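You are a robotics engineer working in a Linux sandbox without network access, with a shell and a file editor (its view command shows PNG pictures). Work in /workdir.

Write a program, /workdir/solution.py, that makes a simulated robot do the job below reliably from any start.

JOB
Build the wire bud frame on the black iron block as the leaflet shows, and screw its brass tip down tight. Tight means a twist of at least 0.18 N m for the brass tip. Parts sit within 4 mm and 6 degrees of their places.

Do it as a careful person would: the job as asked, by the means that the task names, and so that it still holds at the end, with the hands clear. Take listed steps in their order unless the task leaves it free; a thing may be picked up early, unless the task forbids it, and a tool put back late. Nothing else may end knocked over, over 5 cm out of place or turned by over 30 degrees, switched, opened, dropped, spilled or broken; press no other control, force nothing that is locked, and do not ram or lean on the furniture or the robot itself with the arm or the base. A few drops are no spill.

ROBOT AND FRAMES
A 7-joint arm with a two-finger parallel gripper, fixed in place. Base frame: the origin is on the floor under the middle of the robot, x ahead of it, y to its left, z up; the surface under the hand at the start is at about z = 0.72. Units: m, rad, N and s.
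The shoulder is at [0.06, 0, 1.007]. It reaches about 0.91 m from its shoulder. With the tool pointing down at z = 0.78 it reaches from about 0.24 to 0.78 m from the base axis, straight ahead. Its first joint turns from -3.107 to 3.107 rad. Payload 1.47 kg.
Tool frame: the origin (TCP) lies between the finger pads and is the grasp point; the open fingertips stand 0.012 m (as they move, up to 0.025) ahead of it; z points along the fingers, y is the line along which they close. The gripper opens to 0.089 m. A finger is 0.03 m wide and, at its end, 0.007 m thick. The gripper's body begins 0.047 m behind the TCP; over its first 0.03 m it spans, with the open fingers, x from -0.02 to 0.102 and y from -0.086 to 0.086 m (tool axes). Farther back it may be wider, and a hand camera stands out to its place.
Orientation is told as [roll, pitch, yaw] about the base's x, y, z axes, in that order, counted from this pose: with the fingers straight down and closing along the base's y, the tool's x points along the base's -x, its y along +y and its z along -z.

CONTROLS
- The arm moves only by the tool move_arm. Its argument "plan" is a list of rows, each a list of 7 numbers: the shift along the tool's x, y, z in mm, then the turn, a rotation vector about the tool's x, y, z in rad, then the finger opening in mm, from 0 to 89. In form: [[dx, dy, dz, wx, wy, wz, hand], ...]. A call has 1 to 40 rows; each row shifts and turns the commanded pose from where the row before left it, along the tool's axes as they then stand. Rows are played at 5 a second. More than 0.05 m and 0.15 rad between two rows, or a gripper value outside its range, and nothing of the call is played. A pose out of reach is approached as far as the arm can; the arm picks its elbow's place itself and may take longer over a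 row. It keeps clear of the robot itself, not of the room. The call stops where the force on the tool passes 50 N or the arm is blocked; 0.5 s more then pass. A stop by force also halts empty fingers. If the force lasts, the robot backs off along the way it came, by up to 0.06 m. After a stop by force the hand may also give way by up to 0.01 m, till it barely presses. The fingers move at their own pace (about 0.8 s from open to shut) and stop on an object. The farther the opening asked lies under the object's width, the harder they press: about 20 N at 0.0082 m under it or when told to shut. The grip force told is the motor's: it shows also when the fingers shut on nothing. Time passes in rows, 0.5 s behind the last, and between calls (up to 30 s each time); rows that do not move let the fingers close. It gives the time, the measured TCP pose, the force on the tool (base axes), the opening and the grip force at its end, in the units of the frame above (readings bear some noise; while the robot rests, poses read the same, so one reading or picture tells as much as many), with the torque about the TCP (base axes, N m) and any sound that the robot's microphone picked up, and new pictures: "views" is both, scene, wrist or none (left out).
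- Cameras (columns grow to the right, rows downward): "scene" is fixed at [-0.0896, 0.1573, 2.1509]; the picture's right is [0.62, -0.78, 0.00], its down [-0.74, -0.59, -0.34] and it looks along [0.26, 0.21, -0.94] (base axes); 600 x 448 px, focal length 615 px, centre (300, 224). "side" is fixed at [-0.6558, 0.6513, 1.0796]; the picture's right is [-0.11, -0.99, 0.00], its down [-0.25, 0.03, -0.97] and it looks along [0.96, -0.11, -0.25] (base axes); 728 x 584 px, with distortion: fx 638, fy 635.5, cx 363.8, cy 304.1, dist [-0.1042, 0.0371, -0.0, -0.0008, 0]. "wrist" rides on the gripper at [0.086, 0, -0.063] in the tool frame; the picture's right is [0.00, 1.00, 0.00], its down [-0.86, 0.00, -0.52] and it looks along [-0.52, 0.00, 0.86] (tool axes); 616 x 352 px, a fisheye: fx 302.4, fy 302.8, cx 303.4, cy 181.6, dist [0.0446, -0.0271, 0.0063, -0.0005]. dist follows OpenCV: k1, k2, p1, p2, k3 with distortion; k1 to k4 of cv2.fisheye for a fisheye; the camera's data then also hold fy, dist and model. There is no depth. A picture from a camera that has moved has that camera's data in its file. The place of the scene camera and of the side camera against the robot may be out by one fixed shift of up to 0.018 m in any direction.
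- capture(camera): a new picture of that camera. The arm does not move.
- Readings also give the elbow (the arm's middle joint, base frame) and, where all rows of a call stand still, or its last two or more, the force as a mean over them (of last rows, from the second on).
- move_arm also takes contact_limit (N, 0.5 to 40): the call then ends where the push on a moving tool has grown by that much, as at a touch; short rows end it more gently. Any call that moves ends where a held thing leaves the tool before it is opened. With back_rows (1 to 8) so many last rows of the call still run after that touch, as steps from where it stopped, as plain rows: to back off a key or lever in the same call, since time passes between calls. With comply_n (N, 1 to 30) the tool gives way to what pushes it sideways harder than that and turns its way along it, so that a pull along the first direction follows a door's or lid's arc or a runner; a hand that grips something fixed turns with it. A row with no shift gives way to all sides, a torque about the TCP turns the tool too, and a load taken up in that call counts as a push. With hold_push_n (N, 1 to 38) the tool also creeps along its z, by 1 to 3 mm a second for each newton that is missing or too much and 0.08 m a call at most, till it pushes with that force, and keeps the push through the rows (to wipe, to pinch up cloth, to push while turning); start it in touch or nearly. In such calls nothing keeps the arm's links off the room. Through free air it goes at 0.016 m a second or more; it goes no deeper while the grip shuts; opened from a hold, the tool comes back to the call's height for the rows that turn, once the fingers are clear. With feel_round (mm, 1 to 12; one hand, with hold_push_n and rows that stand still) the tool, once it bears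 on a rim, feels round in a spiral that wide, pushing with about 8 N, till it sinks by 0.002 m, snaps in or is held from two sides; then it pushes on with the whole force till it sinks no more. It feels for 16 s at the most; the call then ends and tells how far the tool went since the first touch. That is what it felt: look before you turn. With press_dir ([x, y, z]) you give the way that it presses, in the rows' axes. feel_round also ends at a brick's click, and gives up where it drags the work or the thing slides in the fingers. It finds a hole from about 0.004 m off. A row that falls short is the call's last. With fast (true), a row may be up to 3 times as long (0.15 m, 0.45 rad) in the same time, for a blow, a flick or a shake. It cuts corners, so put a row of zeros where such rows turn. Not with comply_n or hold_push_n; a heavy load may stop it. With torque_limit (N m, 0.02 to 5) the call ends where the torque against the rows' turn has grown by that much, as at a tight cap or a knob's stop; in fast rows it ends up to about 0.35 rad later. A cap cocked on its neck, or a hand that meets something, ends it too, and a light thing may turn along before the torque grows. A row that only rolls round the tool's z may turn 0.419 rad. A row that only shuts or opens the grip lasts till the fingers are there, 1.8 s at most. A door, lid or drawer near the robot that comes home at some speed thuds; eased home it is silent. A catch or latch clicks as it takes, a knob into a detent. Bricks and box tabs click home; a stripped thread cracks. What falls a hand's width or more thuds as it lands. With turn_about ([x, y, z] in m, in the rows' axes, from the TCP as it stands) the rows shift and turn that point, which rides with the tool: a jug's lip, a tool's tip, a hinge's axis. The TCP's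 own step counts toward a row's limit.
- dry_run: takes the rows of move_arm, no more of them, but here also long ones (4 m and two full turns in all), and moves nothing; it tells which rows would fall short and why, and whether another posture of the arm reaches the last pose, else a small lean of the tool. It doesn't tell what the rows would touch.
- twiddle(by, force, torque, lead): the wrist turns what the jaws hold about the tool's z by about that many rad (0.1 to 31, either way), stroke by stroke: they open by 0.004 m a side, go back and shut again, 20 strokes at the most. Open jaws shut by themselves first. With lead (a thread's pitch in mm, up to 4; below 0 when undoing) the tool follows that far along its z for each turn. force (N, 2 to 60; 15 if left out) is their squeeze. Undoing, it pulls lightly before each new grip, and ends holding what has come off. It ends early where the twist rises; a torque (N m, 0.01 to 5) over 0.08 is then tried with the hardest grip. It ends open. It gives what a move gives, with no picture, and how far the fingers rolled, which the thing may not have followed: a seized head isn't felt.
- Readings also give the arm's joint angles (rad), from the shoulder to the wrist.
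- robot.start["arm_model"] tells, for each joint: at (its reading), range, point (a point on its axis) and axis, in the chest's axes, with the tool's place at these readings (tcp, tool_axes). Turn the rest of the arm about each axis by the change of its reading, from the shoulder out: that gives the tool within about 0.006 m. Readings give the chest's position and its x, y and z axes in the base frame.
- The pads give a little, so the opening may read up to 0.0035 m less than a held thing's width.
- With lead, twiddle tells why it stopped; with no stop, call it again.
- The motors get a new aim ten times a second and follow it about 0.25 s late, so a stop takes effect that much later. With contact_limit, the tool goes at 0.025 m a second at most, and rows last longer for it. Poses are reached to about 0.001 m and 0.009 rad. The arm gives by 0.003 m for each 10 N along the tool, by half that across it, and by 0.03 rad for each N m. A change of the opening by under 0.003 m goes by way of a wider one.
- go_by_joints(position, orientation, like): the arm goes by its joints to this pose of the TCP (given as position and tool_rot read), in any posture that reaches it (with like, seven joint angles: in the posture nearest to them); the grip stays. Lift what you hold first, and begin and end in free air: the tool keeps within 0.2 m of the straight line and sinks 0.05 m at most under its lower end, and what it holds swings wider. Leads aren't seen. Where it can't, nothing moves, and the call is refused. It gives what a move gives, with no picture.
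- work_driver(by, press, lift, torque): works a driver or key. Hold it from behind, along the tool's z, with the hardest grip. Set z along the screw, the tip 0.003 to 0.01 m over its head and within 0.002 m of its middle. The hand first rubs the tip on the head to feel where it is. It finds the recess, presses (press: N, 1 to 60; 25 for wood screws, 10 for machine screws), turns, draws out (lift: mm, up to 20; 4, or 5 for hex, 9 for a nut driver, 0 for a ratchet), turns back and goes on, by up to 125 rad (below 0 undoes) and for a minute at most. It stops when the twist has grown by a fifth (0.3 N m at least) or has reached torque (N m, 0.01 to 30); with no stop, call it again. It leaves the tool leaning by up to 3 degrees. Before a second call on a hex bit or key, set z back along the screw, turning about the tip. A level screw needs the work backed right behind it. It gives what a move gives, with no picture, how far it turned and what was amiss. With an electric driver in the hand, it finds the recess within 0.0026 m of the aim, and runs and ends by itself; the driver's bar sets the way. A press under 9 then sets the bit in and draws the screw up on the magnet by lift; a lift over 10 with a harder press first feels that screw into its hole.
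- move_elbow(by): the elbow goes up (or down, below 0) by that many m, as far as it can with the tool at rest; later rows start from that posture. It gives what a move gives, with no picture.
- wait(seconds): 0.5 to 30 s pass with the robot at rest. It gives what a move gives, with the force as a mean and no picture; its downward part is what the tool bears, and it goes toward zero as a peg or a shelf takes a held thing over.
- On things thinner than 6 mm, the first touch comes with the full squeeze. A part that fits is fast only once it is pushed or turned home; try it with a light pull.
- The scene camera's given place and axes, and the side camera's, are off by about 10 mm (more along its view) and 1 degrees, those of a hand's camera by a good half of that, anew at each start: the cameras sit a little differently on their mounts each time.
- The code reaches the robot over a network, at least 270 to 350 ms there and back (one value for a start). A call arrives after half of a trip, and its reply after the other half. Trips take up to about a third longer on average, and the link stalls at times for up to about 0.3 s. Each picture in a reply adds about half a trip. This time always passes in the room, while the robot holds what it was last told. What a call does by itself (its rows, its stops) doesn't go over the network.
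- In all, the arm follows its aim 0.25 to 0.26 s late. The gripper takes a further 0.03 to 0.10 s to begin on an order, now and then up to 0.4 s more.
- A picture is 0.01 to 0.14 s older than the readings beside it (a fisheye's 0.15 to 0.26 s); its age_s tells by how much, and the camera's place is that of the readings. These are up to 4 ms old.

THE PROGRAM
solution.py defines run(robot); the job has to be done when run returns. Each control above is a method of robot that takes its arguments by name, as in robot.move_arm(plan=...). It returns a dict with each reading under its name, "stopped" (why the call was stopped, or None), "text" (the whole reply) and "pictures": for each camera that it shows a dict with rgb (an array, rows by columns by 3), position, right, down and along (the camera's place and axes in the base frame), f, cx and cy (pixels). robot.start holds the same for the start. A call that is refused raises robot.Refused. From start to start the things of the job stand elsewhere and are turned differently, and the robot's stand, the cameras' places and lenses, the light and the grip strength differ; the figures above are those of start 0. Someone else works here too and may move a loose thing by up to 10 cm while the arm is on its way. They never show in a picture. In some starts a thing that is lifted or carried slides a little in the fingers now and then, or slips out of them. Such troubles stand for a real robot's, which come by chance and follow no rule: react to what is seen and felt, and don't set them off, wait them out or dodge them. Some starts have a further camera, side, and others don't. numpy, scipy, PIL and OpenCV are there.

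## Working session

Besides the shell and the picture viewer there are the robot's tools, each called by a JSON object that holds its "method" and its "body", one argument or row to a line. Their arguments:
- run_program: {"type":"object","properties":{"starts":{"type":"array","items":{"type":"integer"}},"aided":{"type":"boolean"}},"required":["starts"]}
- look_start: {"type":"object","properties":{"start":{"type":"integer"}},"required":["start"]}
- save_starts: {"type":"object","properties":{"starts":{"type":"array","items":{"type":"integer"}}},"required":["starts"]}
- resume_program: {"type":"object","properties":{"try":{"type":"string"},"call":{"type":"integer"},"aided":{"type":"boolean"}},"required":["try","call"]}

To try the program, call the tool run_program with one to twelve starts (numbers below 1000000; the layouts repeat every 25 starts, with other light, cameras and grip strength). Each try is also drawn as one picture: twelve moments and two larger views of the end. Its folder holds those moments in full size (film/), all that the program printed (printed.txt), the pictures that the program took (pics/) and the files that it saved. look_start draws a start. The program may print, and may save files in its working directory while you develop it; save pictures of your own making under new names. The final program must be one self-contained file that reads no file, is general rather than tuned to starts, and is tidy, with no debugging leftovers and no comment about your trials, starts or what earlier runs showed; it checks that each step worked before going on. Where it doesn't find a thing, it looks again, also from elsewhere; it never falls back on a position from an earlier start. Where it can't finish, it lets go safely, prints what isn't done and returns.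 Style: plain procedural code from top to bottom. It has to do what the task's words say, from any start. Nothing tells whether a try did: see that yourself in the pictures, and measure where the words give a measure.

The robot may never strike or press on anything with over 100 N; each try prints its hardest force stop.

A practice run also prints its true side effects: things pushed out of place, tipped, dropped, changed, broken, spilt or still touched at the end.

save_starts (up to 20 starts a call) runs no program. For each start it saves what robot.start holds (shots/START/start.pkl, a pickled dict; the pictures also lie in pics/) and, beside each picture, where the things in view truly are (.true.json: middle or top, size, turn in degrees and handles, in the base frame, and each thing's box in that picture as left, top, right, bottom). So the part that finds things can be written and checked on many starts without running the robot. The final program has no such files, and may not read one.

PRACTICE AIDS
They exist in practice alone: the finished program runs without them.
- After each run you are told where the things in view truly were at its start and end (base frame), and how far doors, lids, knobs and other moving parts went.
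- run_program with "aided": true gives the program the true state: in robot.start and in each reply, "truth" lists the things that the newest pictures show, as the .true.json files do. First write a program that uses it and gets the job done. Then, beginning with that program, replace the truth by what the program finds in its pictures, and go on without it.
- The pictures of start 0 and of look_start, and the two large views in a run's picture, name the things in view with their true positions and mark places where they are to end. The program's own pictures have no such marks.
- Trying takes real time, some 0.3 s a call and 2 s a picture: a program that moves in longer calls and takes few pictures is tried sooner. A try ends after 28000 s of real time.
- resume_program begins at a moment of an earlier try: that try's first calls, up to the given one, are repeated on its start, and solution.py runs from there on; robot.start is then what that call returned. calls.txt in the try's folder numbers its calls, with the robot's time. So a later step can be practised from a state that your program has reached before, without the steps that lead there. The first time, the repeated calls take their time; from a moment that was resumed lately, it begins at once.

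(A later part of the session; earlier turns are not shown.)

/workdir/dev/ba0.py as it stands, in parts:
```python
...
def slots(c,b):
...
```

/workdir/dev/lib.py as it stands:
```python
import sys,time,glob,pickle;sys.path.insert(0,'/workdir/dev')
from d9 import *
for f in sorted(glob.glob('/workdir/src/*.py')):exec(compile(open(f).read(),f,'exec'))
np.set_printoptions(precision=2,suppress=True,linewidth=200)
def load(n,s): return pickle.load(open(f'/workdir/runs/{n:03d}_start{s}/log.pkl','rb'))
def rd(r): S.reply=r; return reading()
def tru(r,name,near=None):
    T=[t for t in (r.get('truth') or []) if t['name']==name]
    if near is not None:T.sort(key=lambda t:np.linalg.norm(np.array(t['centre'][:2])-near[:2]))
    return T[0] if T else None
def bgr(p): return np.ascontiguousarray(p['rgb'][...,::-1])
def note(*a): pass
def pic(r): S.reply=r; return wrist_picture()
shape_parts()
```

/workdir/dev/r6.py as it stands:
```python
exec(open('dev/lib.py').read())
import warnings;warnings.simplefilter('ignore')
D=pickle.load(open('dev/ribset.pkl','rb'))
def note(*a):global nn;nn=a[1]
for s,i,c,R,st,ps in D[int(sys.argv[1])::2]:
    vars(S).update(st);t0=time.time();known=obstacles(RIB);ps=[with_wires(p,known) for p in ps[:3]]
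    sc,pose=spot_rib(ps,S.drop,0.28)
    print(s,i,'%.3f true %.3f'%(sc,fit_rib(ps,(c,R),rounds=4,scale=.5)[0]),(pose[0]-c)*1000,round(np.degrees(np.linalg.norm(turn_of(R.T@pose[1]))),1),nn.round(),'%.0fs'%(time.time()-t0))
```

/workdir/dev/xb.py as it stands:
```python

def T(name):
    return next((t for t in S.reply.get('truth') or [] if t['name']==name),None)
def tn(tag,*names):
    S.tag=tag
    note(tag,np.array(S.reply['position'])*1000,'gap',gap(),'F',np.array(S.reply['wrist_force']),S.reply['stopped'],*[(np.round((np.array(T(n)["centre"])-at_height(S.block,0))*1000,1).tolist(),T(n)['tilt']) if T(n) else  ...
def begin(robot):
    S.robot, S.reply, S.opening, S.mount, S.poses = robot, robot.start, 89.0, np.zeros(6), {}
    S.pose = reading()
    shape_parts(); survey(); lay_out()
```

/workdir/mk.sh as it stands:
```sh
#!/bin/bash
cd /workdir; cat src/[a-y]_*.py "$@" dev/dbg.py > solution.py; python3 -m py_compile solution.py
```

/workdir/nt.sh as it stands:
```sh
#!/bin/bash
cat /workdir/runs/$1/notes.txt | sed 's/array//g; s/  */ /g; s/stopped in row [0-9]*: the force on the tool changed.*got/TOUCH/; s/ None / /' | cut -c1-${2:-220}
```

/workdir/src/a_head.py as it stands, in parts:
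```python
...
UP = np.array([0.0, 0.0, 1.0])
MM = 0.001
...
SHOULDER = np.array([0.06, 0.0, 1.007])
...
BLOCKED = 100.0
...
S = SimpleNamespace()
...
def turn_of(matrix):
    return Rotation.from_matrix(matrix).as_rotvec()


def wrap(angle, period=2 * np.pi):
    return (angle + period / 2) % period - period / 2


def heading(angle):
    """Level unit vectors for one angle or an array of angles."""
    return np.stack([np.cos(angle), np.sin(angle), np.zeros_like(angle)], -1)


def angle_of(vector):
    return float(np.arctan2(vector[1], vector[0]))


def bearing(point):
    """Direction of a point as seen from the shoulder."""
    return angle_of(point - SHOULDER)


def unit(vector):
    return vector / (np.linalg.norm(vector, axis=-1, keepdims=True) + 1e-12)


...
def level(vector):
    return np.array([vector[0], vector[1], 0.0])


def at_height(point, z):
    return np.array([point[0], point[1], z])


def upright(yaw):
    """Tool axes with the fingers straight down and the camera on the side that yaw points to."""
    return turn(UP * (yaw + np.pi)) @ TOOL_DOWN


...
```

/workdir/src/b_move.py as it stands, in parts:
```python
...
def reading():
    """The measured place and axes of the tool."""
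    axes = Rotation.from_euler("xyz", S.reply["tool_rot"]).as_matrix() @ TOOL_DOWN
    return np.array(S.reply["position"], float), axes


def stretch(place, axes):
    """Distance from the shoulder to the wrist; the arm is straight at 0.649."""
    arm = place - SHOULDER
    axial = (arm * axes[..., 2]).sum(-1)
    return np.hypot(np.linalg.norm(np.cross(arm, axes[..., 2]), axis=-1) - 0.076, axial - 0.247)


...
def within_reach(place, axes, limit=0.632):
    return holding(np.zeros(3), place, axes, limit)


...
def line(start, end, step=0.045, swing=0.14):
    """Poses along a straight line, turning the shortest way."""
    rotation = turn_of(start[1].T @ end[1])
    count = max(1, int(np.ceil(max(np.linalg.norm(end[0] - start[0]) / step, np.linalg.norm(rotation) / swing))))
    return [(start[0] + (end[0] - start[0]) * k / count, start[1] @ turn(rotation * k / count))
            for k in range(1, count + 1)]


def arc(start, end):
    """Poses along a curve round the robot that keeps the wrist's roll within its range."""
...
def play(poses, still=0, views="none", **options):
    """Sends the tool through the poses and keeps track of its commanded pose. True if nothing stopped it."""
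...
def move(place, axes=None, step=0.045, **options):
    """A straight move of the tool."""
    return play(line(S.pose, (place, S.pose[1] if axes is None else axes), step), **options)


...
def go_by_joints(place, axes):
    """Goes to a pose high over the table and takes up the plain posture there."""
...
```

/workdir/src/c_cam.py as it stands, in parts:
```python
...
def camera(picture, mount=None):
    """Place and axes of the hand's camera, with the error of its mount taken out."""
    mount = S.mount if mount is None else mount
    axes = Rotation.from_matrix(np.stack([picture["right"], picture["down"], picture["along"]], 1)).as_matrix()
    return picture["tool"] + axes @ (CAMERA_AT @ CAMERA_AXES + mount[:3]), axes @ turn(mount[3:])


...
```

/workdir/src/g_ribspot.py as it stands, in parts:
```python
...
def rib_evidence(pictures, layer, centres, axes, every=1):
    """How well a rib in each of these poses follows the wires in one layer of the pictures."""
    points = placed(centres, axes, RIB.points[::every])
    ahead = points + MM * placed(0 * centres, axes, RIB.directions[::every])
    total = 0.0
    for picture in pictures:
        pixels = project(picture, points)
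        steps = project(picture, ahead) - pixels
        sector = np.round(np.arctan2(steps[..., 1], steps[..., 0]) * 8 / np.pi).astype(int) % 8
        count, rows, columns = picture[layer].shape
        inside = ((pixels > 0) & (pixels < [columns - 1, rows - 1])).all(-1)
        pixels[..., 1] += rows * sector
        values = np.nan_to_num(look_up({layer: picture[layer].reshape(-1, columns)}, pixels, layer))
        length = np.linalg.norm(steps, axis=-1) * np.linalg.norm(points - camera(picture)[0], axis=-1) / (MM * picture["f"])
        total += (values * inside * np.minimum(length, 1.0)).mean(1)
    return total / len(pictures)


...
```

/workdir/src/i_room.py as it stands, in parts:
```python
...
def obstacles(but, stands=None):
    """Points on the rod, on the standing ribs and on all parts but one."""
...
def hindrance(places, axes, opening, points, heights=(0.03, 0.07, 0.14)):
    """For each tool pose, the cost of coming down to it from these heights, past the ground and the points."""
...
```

View /workdir/v/a.png

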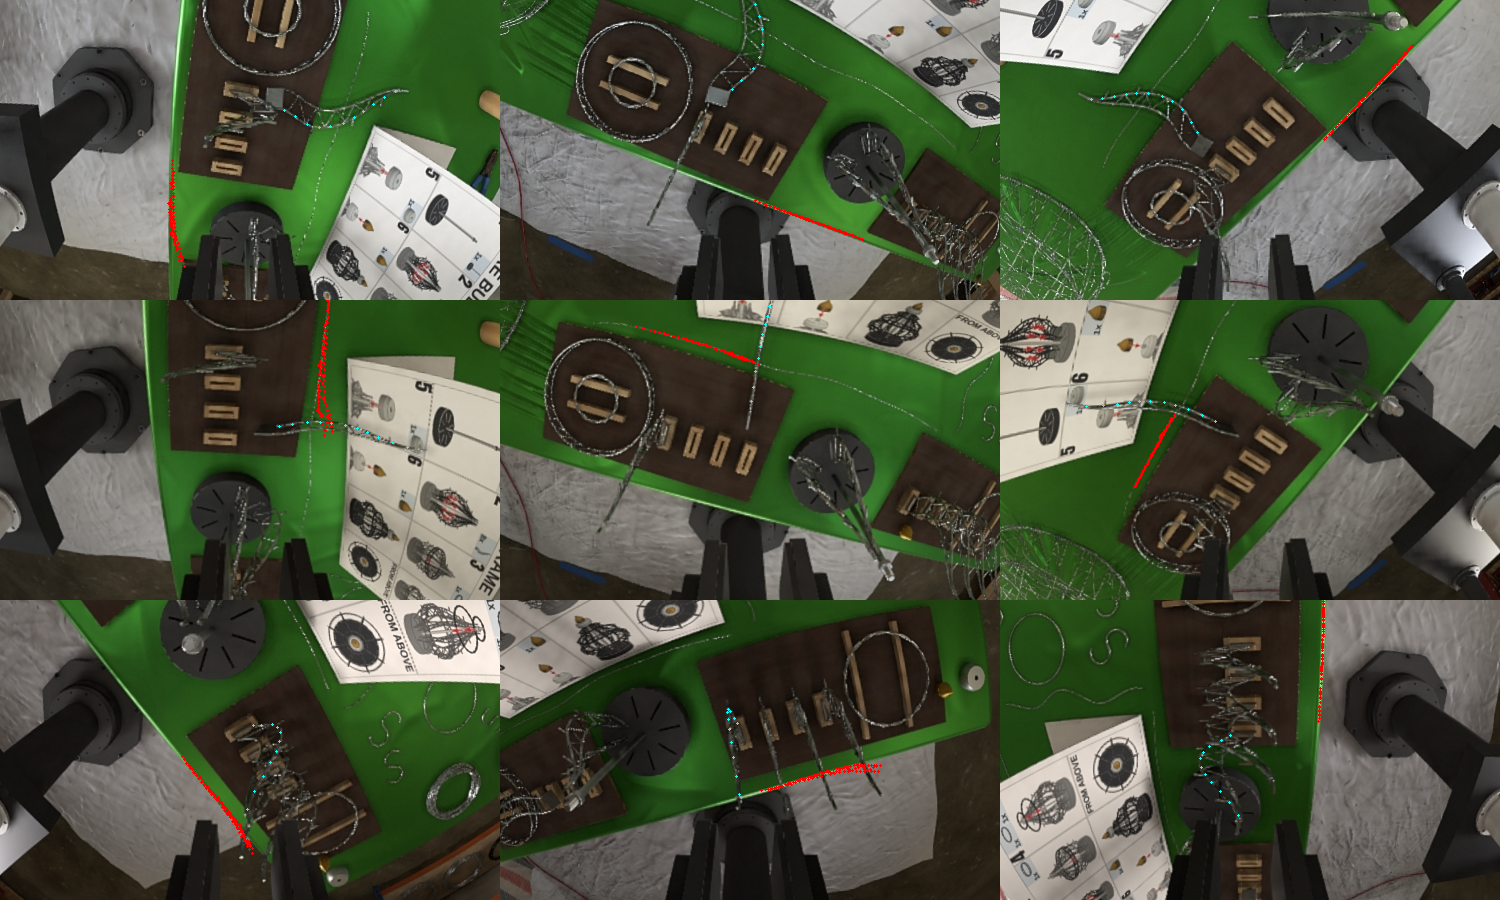

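```bash
cd /workdir && python3 - <<'E'
s=open('src/g_ribspot.py').read()
s=s.replace("        total += (values * inside * np.minimum(length, 1.0)).mean(1)\n","""        facing = np.abs((axes[..., 1] * unit(centres - camera(picture)[0])).sum(-1))
        total += (values * inside * np.minimum(length, 1.0)).mean(1) * (0.3 + 2 * facing).clip(0, 1)
""")
open('src/g_ribspot.py','w').write(s)
E
(python3 dev/r6.py 0 & python3 dev/r6.py 1; wait); cat dev/x*.py | grep -n "S.drop" | head -3; grep -l S.drop dev/x*.py
```

```text
1 31 0.329 true 0.327 [ 0.3  -0.08  1.13] 0.5 [21. 21. 21. 17. 16. 15. 14. 12.] 12s
4 46 0.107 true 0.297 [-244.15 -244.27    6.08] 110.3 [11. 11. 11. 10. 10. 10. 10. 10.] 12s
5 19 0.254 true 0.253 [-0.15  0.3  -0.11] 0.7 [17. 17.  9.  8.  8.  8.  8.  8.] 12s
9 49 0.282 true 0.280 [-0.59 -0.07 -0.82] 1.5 [18. 15. 13. 10. 10.  9.  9.  9.] 12s
11 70 0.260 true 0.255 [-0.57  0.03 -2.04] 1.7 [16. 16. 15. 15. 14. 11. 10.  9.] 16s
7 55 0.117 true 0.048 [ 126.01   -6.65 -109.86] 143.3 [10. 10. 10. 10. 10. 10. 10. 10.] 15s
1 20 0.306 true 0.306 [-0.04  0.18  1.  ] 2.4 [19. 19. 17.  9.  9.  9.  9.  9.] 12s
3 38 0.305 true 0.302 [ 0.23 -0.05 -1.34] 1.3 [20. 20. 18. 17. 12. 12.  9.  9.] 12s
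4 77 0.302 true 0.301 [-0.5  -0.58  0.63] 1.5 [19. 16. 16. 11. 11. 10. 10.  9.] 11s
5 40 0.265 true 0.264 [0.15 0.33 0.07] 2.2 [15. 15. 14. 10.  8.  8.  7.  7.] 12s
9 82 0.295 true 0.291 [-0.02  0.11  2.09] 0.4 [19. 10. 10.  9.  9.  9.  9.  9.] 14s
10 45 0.086 true 0.175 [-260.96  -90.65  -39.57] 93.0 [11. 10. 10. 10. 10. 10. 10. 10.] 16s
7 66 0.098 true 0.084 [ 132.67   74.63 -120.98] 128.8 [9. 9. 9. 9. 8. 8. 8. 8.] 15s
289:                S.drop = drop
dev/x7.py
```

```bash
cd /workdir && sed -n 1,60p dev/x7.py | head -5; sed -n '270,310p' dev/x7.py; cat > dev/x10.py <<'E'
def rows_of(poses):
    trail=[S.pose]+poses
    return np.array([[*(a[1].T @ (b[0] - a[0]) / MM), *turn_of(a[1].T @ b[1]), S.opening] for a, b in zip(trail, poses)],float).tolist()
def run(robot):
    begin(robot)
    S.opening=30.
    home=within_reach(at_height(S.block,1.11),upright(bearing(S.block)))
    note('ranges',np.array(robot.start['arm_model']['range']).ravel(),'block',np.linalg.norm(level(S.block-SHOULDER)))
    for st in S.slots:
        for way in (1,-1):
            d=heading(st.yaw+way*np.pi/2);off=wrap(angle_of(d)-bearing(S.block))
            if abs(off)>1.9:continue
            axes=np.stack([UP,np.cross(d,UP),d],1)
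            low=st.foot+0.027*heading(st.yaw)+0.1*UP-0.02*d
            play(arc(S.pose,home))
            poses=arc(S.pose,(at_height(low,1.11),axes))[1::2]+[(at_height(low,1.11),axes)]
            down=line(poses[-1],(low,axes))
            r=robot.dry_run(plan=rows_of(poses+down))
            h=hindrance(low[None],axes[None],44.,obstacles(None),(0.03,0.07,0.14,0.2))[0]
            note('DRY off %.0f'%np.degrees(off),len(poses),len(down),'h %.0f'%h,'st %.2f'%stretch(low,axes),{k:v for k,v in r.items() if k not in('text','pictures')} if st is S.slots[2] else '',r['text'][:330].replace('\n',' | '))
            ok=play(arc(S.pose,(at_height(low,1.11),axes)))
            note('  top',ok,np.array(S.reply['joint angles']),(reading()[0]-at_height(low,1.11))*1000)
            if ok and h<BLOCKED+20:
                ok=move(low+0.01*UP,still=2,contact_limit=5.)
                note('  low',ok,np.array(S.reply['joint angles']),(reading()[0]-low)*1000,np.array(S.reply['elbow']),S.reply['stopped'])
                move(at_height(low,1.11),axes)
            play(arc(S.pose,home));go_by_joints(*home)
E
./mk.sh dev/xb.py dev/x10.py
```

```text
def run(robot):
    S.robot, S.reply, S.opening, S.mount, S.loose = robot, robot.start, 89.0, np.zeros(6), {}
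    S.pose = reading()
    survey()
    rng = np.random.default_rng(int(abs(S.block[0]) * 1e6))
```

{"method": "run_program", "body": {
  "starts": [14,13],
  "aided": true
}}

```text
start 14: the program ran to its end; ended at 234 s after 71 calls; force stops 0; side effects: none; picture: runs/024_start14/film.png
truly, at the start (base frame, m): iron block middle [0.53, -0.089, 0.848], turned -17.0 degrees; wire rib middle [0.518, 0.062, 0.846], turned 0.0 degrees; wire rib middle [0.517, 0.104, 0.846], turned 0.0 degrees; wire rib middle [0.517, 0.146, 0.846], turned 0.0 degrees; wire rib middle [0.517, 0.188, 0.846], turned 0.0 degrees; wire rib middle [0.52, -0.219, 0.846], turned -1.0 degrees; wire rib middle [0.519, -0.261, 0.846], turned -1.0 degrees; wire rib middle [0.519, -0.303, 0.846], turned -1.0 degrees; wire rib middle [0.518, -0.345, 0.846], turned -1.0 degrees; woven wire band middle [0.525, 0.306, 0.74], turned -90.0 degrees; large twisted hoop middle [0.525, -0.462, 0.744], turned -91.0 degrees; small twisted hoop middle [0.525, 0.306, 0.744], turned -90.0 degrees; crown cup middle [0.462, -0.632, 0.731], turned 21.0 degrees; brass tip middle [0.603, -0.667, 0.738], turned -93.0 degrees; parts board middle [0.526, -0.382, 0.733], turned -91.0 degrees
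truly, at the end (base frame, m): iron block middle [0.53, -0.089, 0.848], turned -17.0 degrees; wire rib middle [0.518, 0.064, 0.846], turned 0.0 degrees; wire rib middle [0.517, 0.104, 0.846], turned 0.0 degrees; wire rib middle [0.517, 0.146, 0.846], turned 0.0 degrees; wire rib middle [0.517, 0.188, 0.846], turned 0.0 degrees; wire rib middle [0.52, -0.219, 0.846], turned -1.0 degrees; wire rib middle [0.519, -0.261, 0.846], turned -1.0 degrees; wire rib middle [0.519, -0.303, 0.846], turned -1.0 degrees; wire rib middle [0.518, -0.345, 0.846], turned -1.0 degrees; woven wire band middle [0.525, 0.306, 0.74], turned -90.0 degrees; large twisted hoop middle [0.525, -0.462, 0.744], turned -91.0 degrees; small twisted hoop middle [0.525, 0.306, 0.744], turned -90.0 degrees; crown cup middle [0.462, -0.632, 0.731], turned 21.0 degrees; brass tip middle [0.603, -0.667, 0.738], turned -93.0 degrees; leaflet middle [0.785, -0.004, 0.853], turned -96.0 degrees; long piece of binding wire middle [0.659, 0.045, 0.721]

start 13: the program ran to its end; ended at 197 s after 69 calls; force stops 0; side effects: none; picture: runs/024_start13/film.png
truly, at the start (base frame, m): iron block middle [0.698, -0.005, 0.848], turned -90.0 degrees; wire rib middle [0.649, 0.165, 0.846], turned 0.0 degrees; wire rib middle [0.649, 0.207, 0.846], turned 0.0 degrees; wire rib middle [0.649, 0.249, 0.846], turned 0.0 degrees; wire rib middle [0.649, 0.291, 0.846], turned 0.0 degrees; wire rib middle [0.671, -0.118, 0.846], turned 0.0 degrees; wire rib middle [0.671, -0.16, 0.846], turned 0.0 degrees; wire rib middle [0.671, -0.202, 0.846], turned 0.0 degrees; wire rib middle [0.671, -0.244, 0.846], turned 0.0 degrees; woven wire band middle [0.658, 0.409, 0.74], turned -90.0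 degrees; large twisted hoop middle [0.679, -0.36, 0.744], turned -90.0 degrees; small twisted hoop middle [0.658, 0.409, 0.744], turned -90.0 degrees; crown cup middle [0.772, -0.214, 0.74], turned 102.0 degrees; brass tip middle [0.564, -0.352, 0.738], turned 146.0 degrees; parts board middle [0.679, -0.28, 0.733], turned -90.0 degrees; wire S-hook middle [0.86, -0.26, 0.722], turned 25.0 degrees
truly, at the end (base frame, m): iron block middle [0.698, -0.005, 0.848], turned -90.0 degrees; wire rib middle [0.649, 0.165, 0.846], turned 0.0 degrees; wire rib middle [0.649, 0.207, 0.846], turned 0.0 degrees; wire rib middle [0.649, 0.249, 0.846], turned 0.0 degrees; wire rib middle [0.649, 0.291, 0.846], turned 0.0 degrees; wire rib middle [0.671, -0.117, 0.846], turned 0.0 degrees; wire rib middle [0.671, -0.159, 0.846], turned 0.0 degrees; wire rib middle [0.671, -0.201, 0.846], turned 0.0 degrees; wire rib middle [0.671, -0.243, 0.846], turned 0.0 degrees; woven wire band middle [0.658, 0.409, 0.74], turned -90.0 degrees; large twisted hoop middle [0.679, -0.36, 0.744], turned -90.0 degrees; small twisted hoop middle [0.658, 0.409, 0.744], turned -90.0 degrees; crown cup middle [0.772, -0.214, 0.74], turned 102.0 degrees; brass tip middle [0.564, -0.352, 0.738], turned 146.0 degrees; leaflet middle [0.937, 0.05, 0.853], turned -89.0 degrees; long piece of binding wire middle [0.809, 0.145, 0.721]
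```

```bash
cd /workdir && for s in 14 13; do ./nt.sh 024_start$s 300 | grep -v -E 'mount|board|leaflet' | cut -d']' -f2- ; done
```

```text
 ranges [-3.05 3.05 -2.02 2.06 -3.05 3.05 -0.05 3.16 -3.05 3.05 -1.66 3.11
 block 0.478
 DRY off -51 8 7 h 158 st 0.40 every row is in reach
 top True [-0.48 0.03 0.9 2.19 -1.64 1.52 2.21] [-3.16 0.23 0.3 ]
 DRY off 84 9 7 h 297 st 0.54 every row is in reach
 top True [-0.88 0.52 0.22 1.55 1.29 1.87 -2.08] [-0.04 -1.61 0.5 ]
 DRY off -96 10 7 h 294 st 0.59 every row is in reach
 top True [ 0.27 0.69 0.04 1.26 -1.35 2.12 2.03] [ 0.78 -0.12 0.5 ]
 DRY off -6 7 7 h 118 st 0.25 {'stopped': None, 'every row is in reach': '', 'truth': [{'name': 'iron block', 'centre': [0.53, -0.089, 0.848], 'size': [0.14, 0.14, 0.257], 'yaw': -17.0, 'tilt': 0, 'foot_top_z': [0.72, 0.977]}, {'name': 'wire rib', 'centre': [0.518, 0.062, 0.846], 'size': [0.0
 top True [-1.19 -0.7 1.25 2.85 0.27 -0.88 0.5 ] [-2.36 1.05 0. ]
 low True [-2.02 -1.37 2.43 2.56 0.84 -1.33 0.95] [ 3.24 1.65 10.6 ] [0.22 0.25 1.02] None
 DRY off 39 7 7 h 356 st 0.35 every row is in reach
 top True [-0.23 -0.16 -0.49 2.36 1.73 1.24 -2.26] [ 0.47 -1.45 0.8 ]
 DRY off 39 7 7 h 1 st 0.24 every row is in reach
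 top True [ 0.19 -0.76 -0.56 2.74 1.8 0.69 -2.34] [0.79 0.11 0.7 ]
 low True [ 0.2 0.59 -0.75 2.73 2.22 1.91 -2.94] [ 2.39 -1.49 9.8 ] [0.26 0.01 1.23] None
 DRY off -6 7 7 h 1 st 0.23 every row is in reach
 top True [-0.33 -0.23 -0.08 2.9 -0.13 -1.1 0.04] [-0.68 -0.54 -0.6 ]
 low True [-1.51 1.61 0.84 2.63 -0.68 -1.54 -1.28] [ 0.02 -0.34 11.8 ] [ 0.12 -0.29 0.96] None
 DRY off -96 10 7 h 315 st 0.49 every row is in reach
 top True [ 0.18 0.31 0.31 1.81 -1.18 2.25 2.29] [0.69 0.59 0.3 ]
 DRY off 84 9 7 h 2 st 0.43 every row is in reach
 top True [-0.58 0.12 -0.29 2.07 1.24 2.05 -2.27] [ 0.37 0.51 -0.2 ]
 low True [-0.53 0.77 -0.3 2. 1.2 1.92 -2.85] [2.77 0.81 6.4 ] [ 0.26 -0.14 1.19] None
 DRY off -51 8 7 h 1 st 0.28 every row is in reach
 top True [-0.49 -0.61 0.69 2.65 -1.49 1.04 2.21] [ 0.28 -0.25 -0.5 ]
 low True [-0.46 0.67 0.79 2.57 -1.91 1.98 2.94] [ 1.58 -0.35 12.1 ] [ 0.26 -0.06 1.22] None
 ranges [-3.05 3.05 -2.02 2.06 -3.05 3.05 -0.05 3.16 -3.05 3.05 -1.66 3.11
 block 0.638
 DRY off 90 9 7 h 540 st 0.71 would fall short: row 3, 4, 5, 6, 7, 8, 9, 10, 11, 12, 13, 14, 15, 16 (row 3: the arm is stretched; short by 0.008 m and 0.175 rad; no clear posture reaches the last pose from here; it does with the tool turned by [0.0, 0.0, -0.524] rad about the base axes)
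 top False [-0.23 0.88 0.3 0.39 0.15 1.81 -0.37] [-55.76 15.53 -1.5 ]
 DRY off -90 9 7 h 428 st 0.71 would fall short: row 3, 4, 5, 6, 7, 8, 9, 10, 11, 12, 13, 14, 15, 16 (row 3: the arm is stretched; short by 0.01 m and 0.244 rad; no clear posture reaches the last pose from here; it does with the tool turned by [0.0, 0.0, 0.524] rad about the base axes)
 top False [ 0.19 0.92 -0.19 0.31 -0.23 1.84 0.38] [-55.17 -15.17 -0.8 ]
 DRY off 45 7 7 h 543 st 0.51 every row is in reach
 top True [-0.67 0.41 0.32 1.71 1.68 1.16 -2.15] [ 0.01 -0.82 0. ]
 DRY off -45 7 7 h 157 st 0.51 {'stopped': None, 'every row is in reach': '', 'truth': [{'name': 'iron block', 'centre': [0.698, -0.005, 0.848], 'size': [0.14, 0.14, 0.257], 'yaw': -90.0, 'tilt': 0, 'foot_top_z': [0.72, 0.977]}, {'name': 'wire rib', 'centre': [0.649, 0.165, 0.846], 'size': [0
 top True [ 0.63 0.39 -0.29 1.72 -1.7 1.16 2.15] [-0.65 -0.4 0.3 ]
 DRY off 0 6 7 h 115 st 0.39 every row is in reach
 top True [-1.05 0.39 0.97 2.32 -0.14 -0.94 -0.24] [-1.22 0.18 0.4 ]
 low False [-0.86 0.79 0.78 2.28 -0.23 -1.22 -0.46] [ -0.12 1.08 154.52] [ 0.24 -0.15 1.19] TOUCH
 DRY off 0 6 7 h 1 st 0.39 every row is in reach
 top True [ 1.05 0.41 -0.99 2.32 0.11 -0.95 0.28] [-0.11 0.28 0. ]
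 low True [ 0.72 1.23 -0.61 2.06 0.41 -1.39 0.55] [-1.61 -0.82 11.12] [0.3 0.17 1.07] None
 DRY off -45 7 7 h 1 st 0.39 every row is in reach
 top True [ 0.3 -0.01 -0.04 2.22 -1.9 1.15 2.28] [-0.18 0.22 -0.2 ]
 low True [ 0.32 0.65 -0.02 2.16 -2.02 1.41 2.85] [-0.68 1.32 10.82] [0.26 0.06 1.21] None
 DRY off 45 7 7 h 1 st 0.39 every row is in reach
 top True [-0.33 -0.01 0.06 2.21 1.89 1.17 -2.27] [-0.68 0.11 0.2 ]
 low True [-0.35 0.65 0.03 2.16 2.01 1.41 -2.85] [ 0.62 1.21 11.52] [ 0.27 -0.07 1.21] None
 DRY off -90 9 7 h 158 st 0.58 every row is in reach
 top True [ 0.82 0.7 -0.52 1.35 -1.11 1.81 1.98] [0.03 0.44 0.7 ]
 DRY off 90 9 7 h 271 st 0.59 every row is in reach
 top True [-0.83 0.72 0.53 1.33 1.11 1.83 -1.97] [-0.56 -0.76 0.3 ]
```

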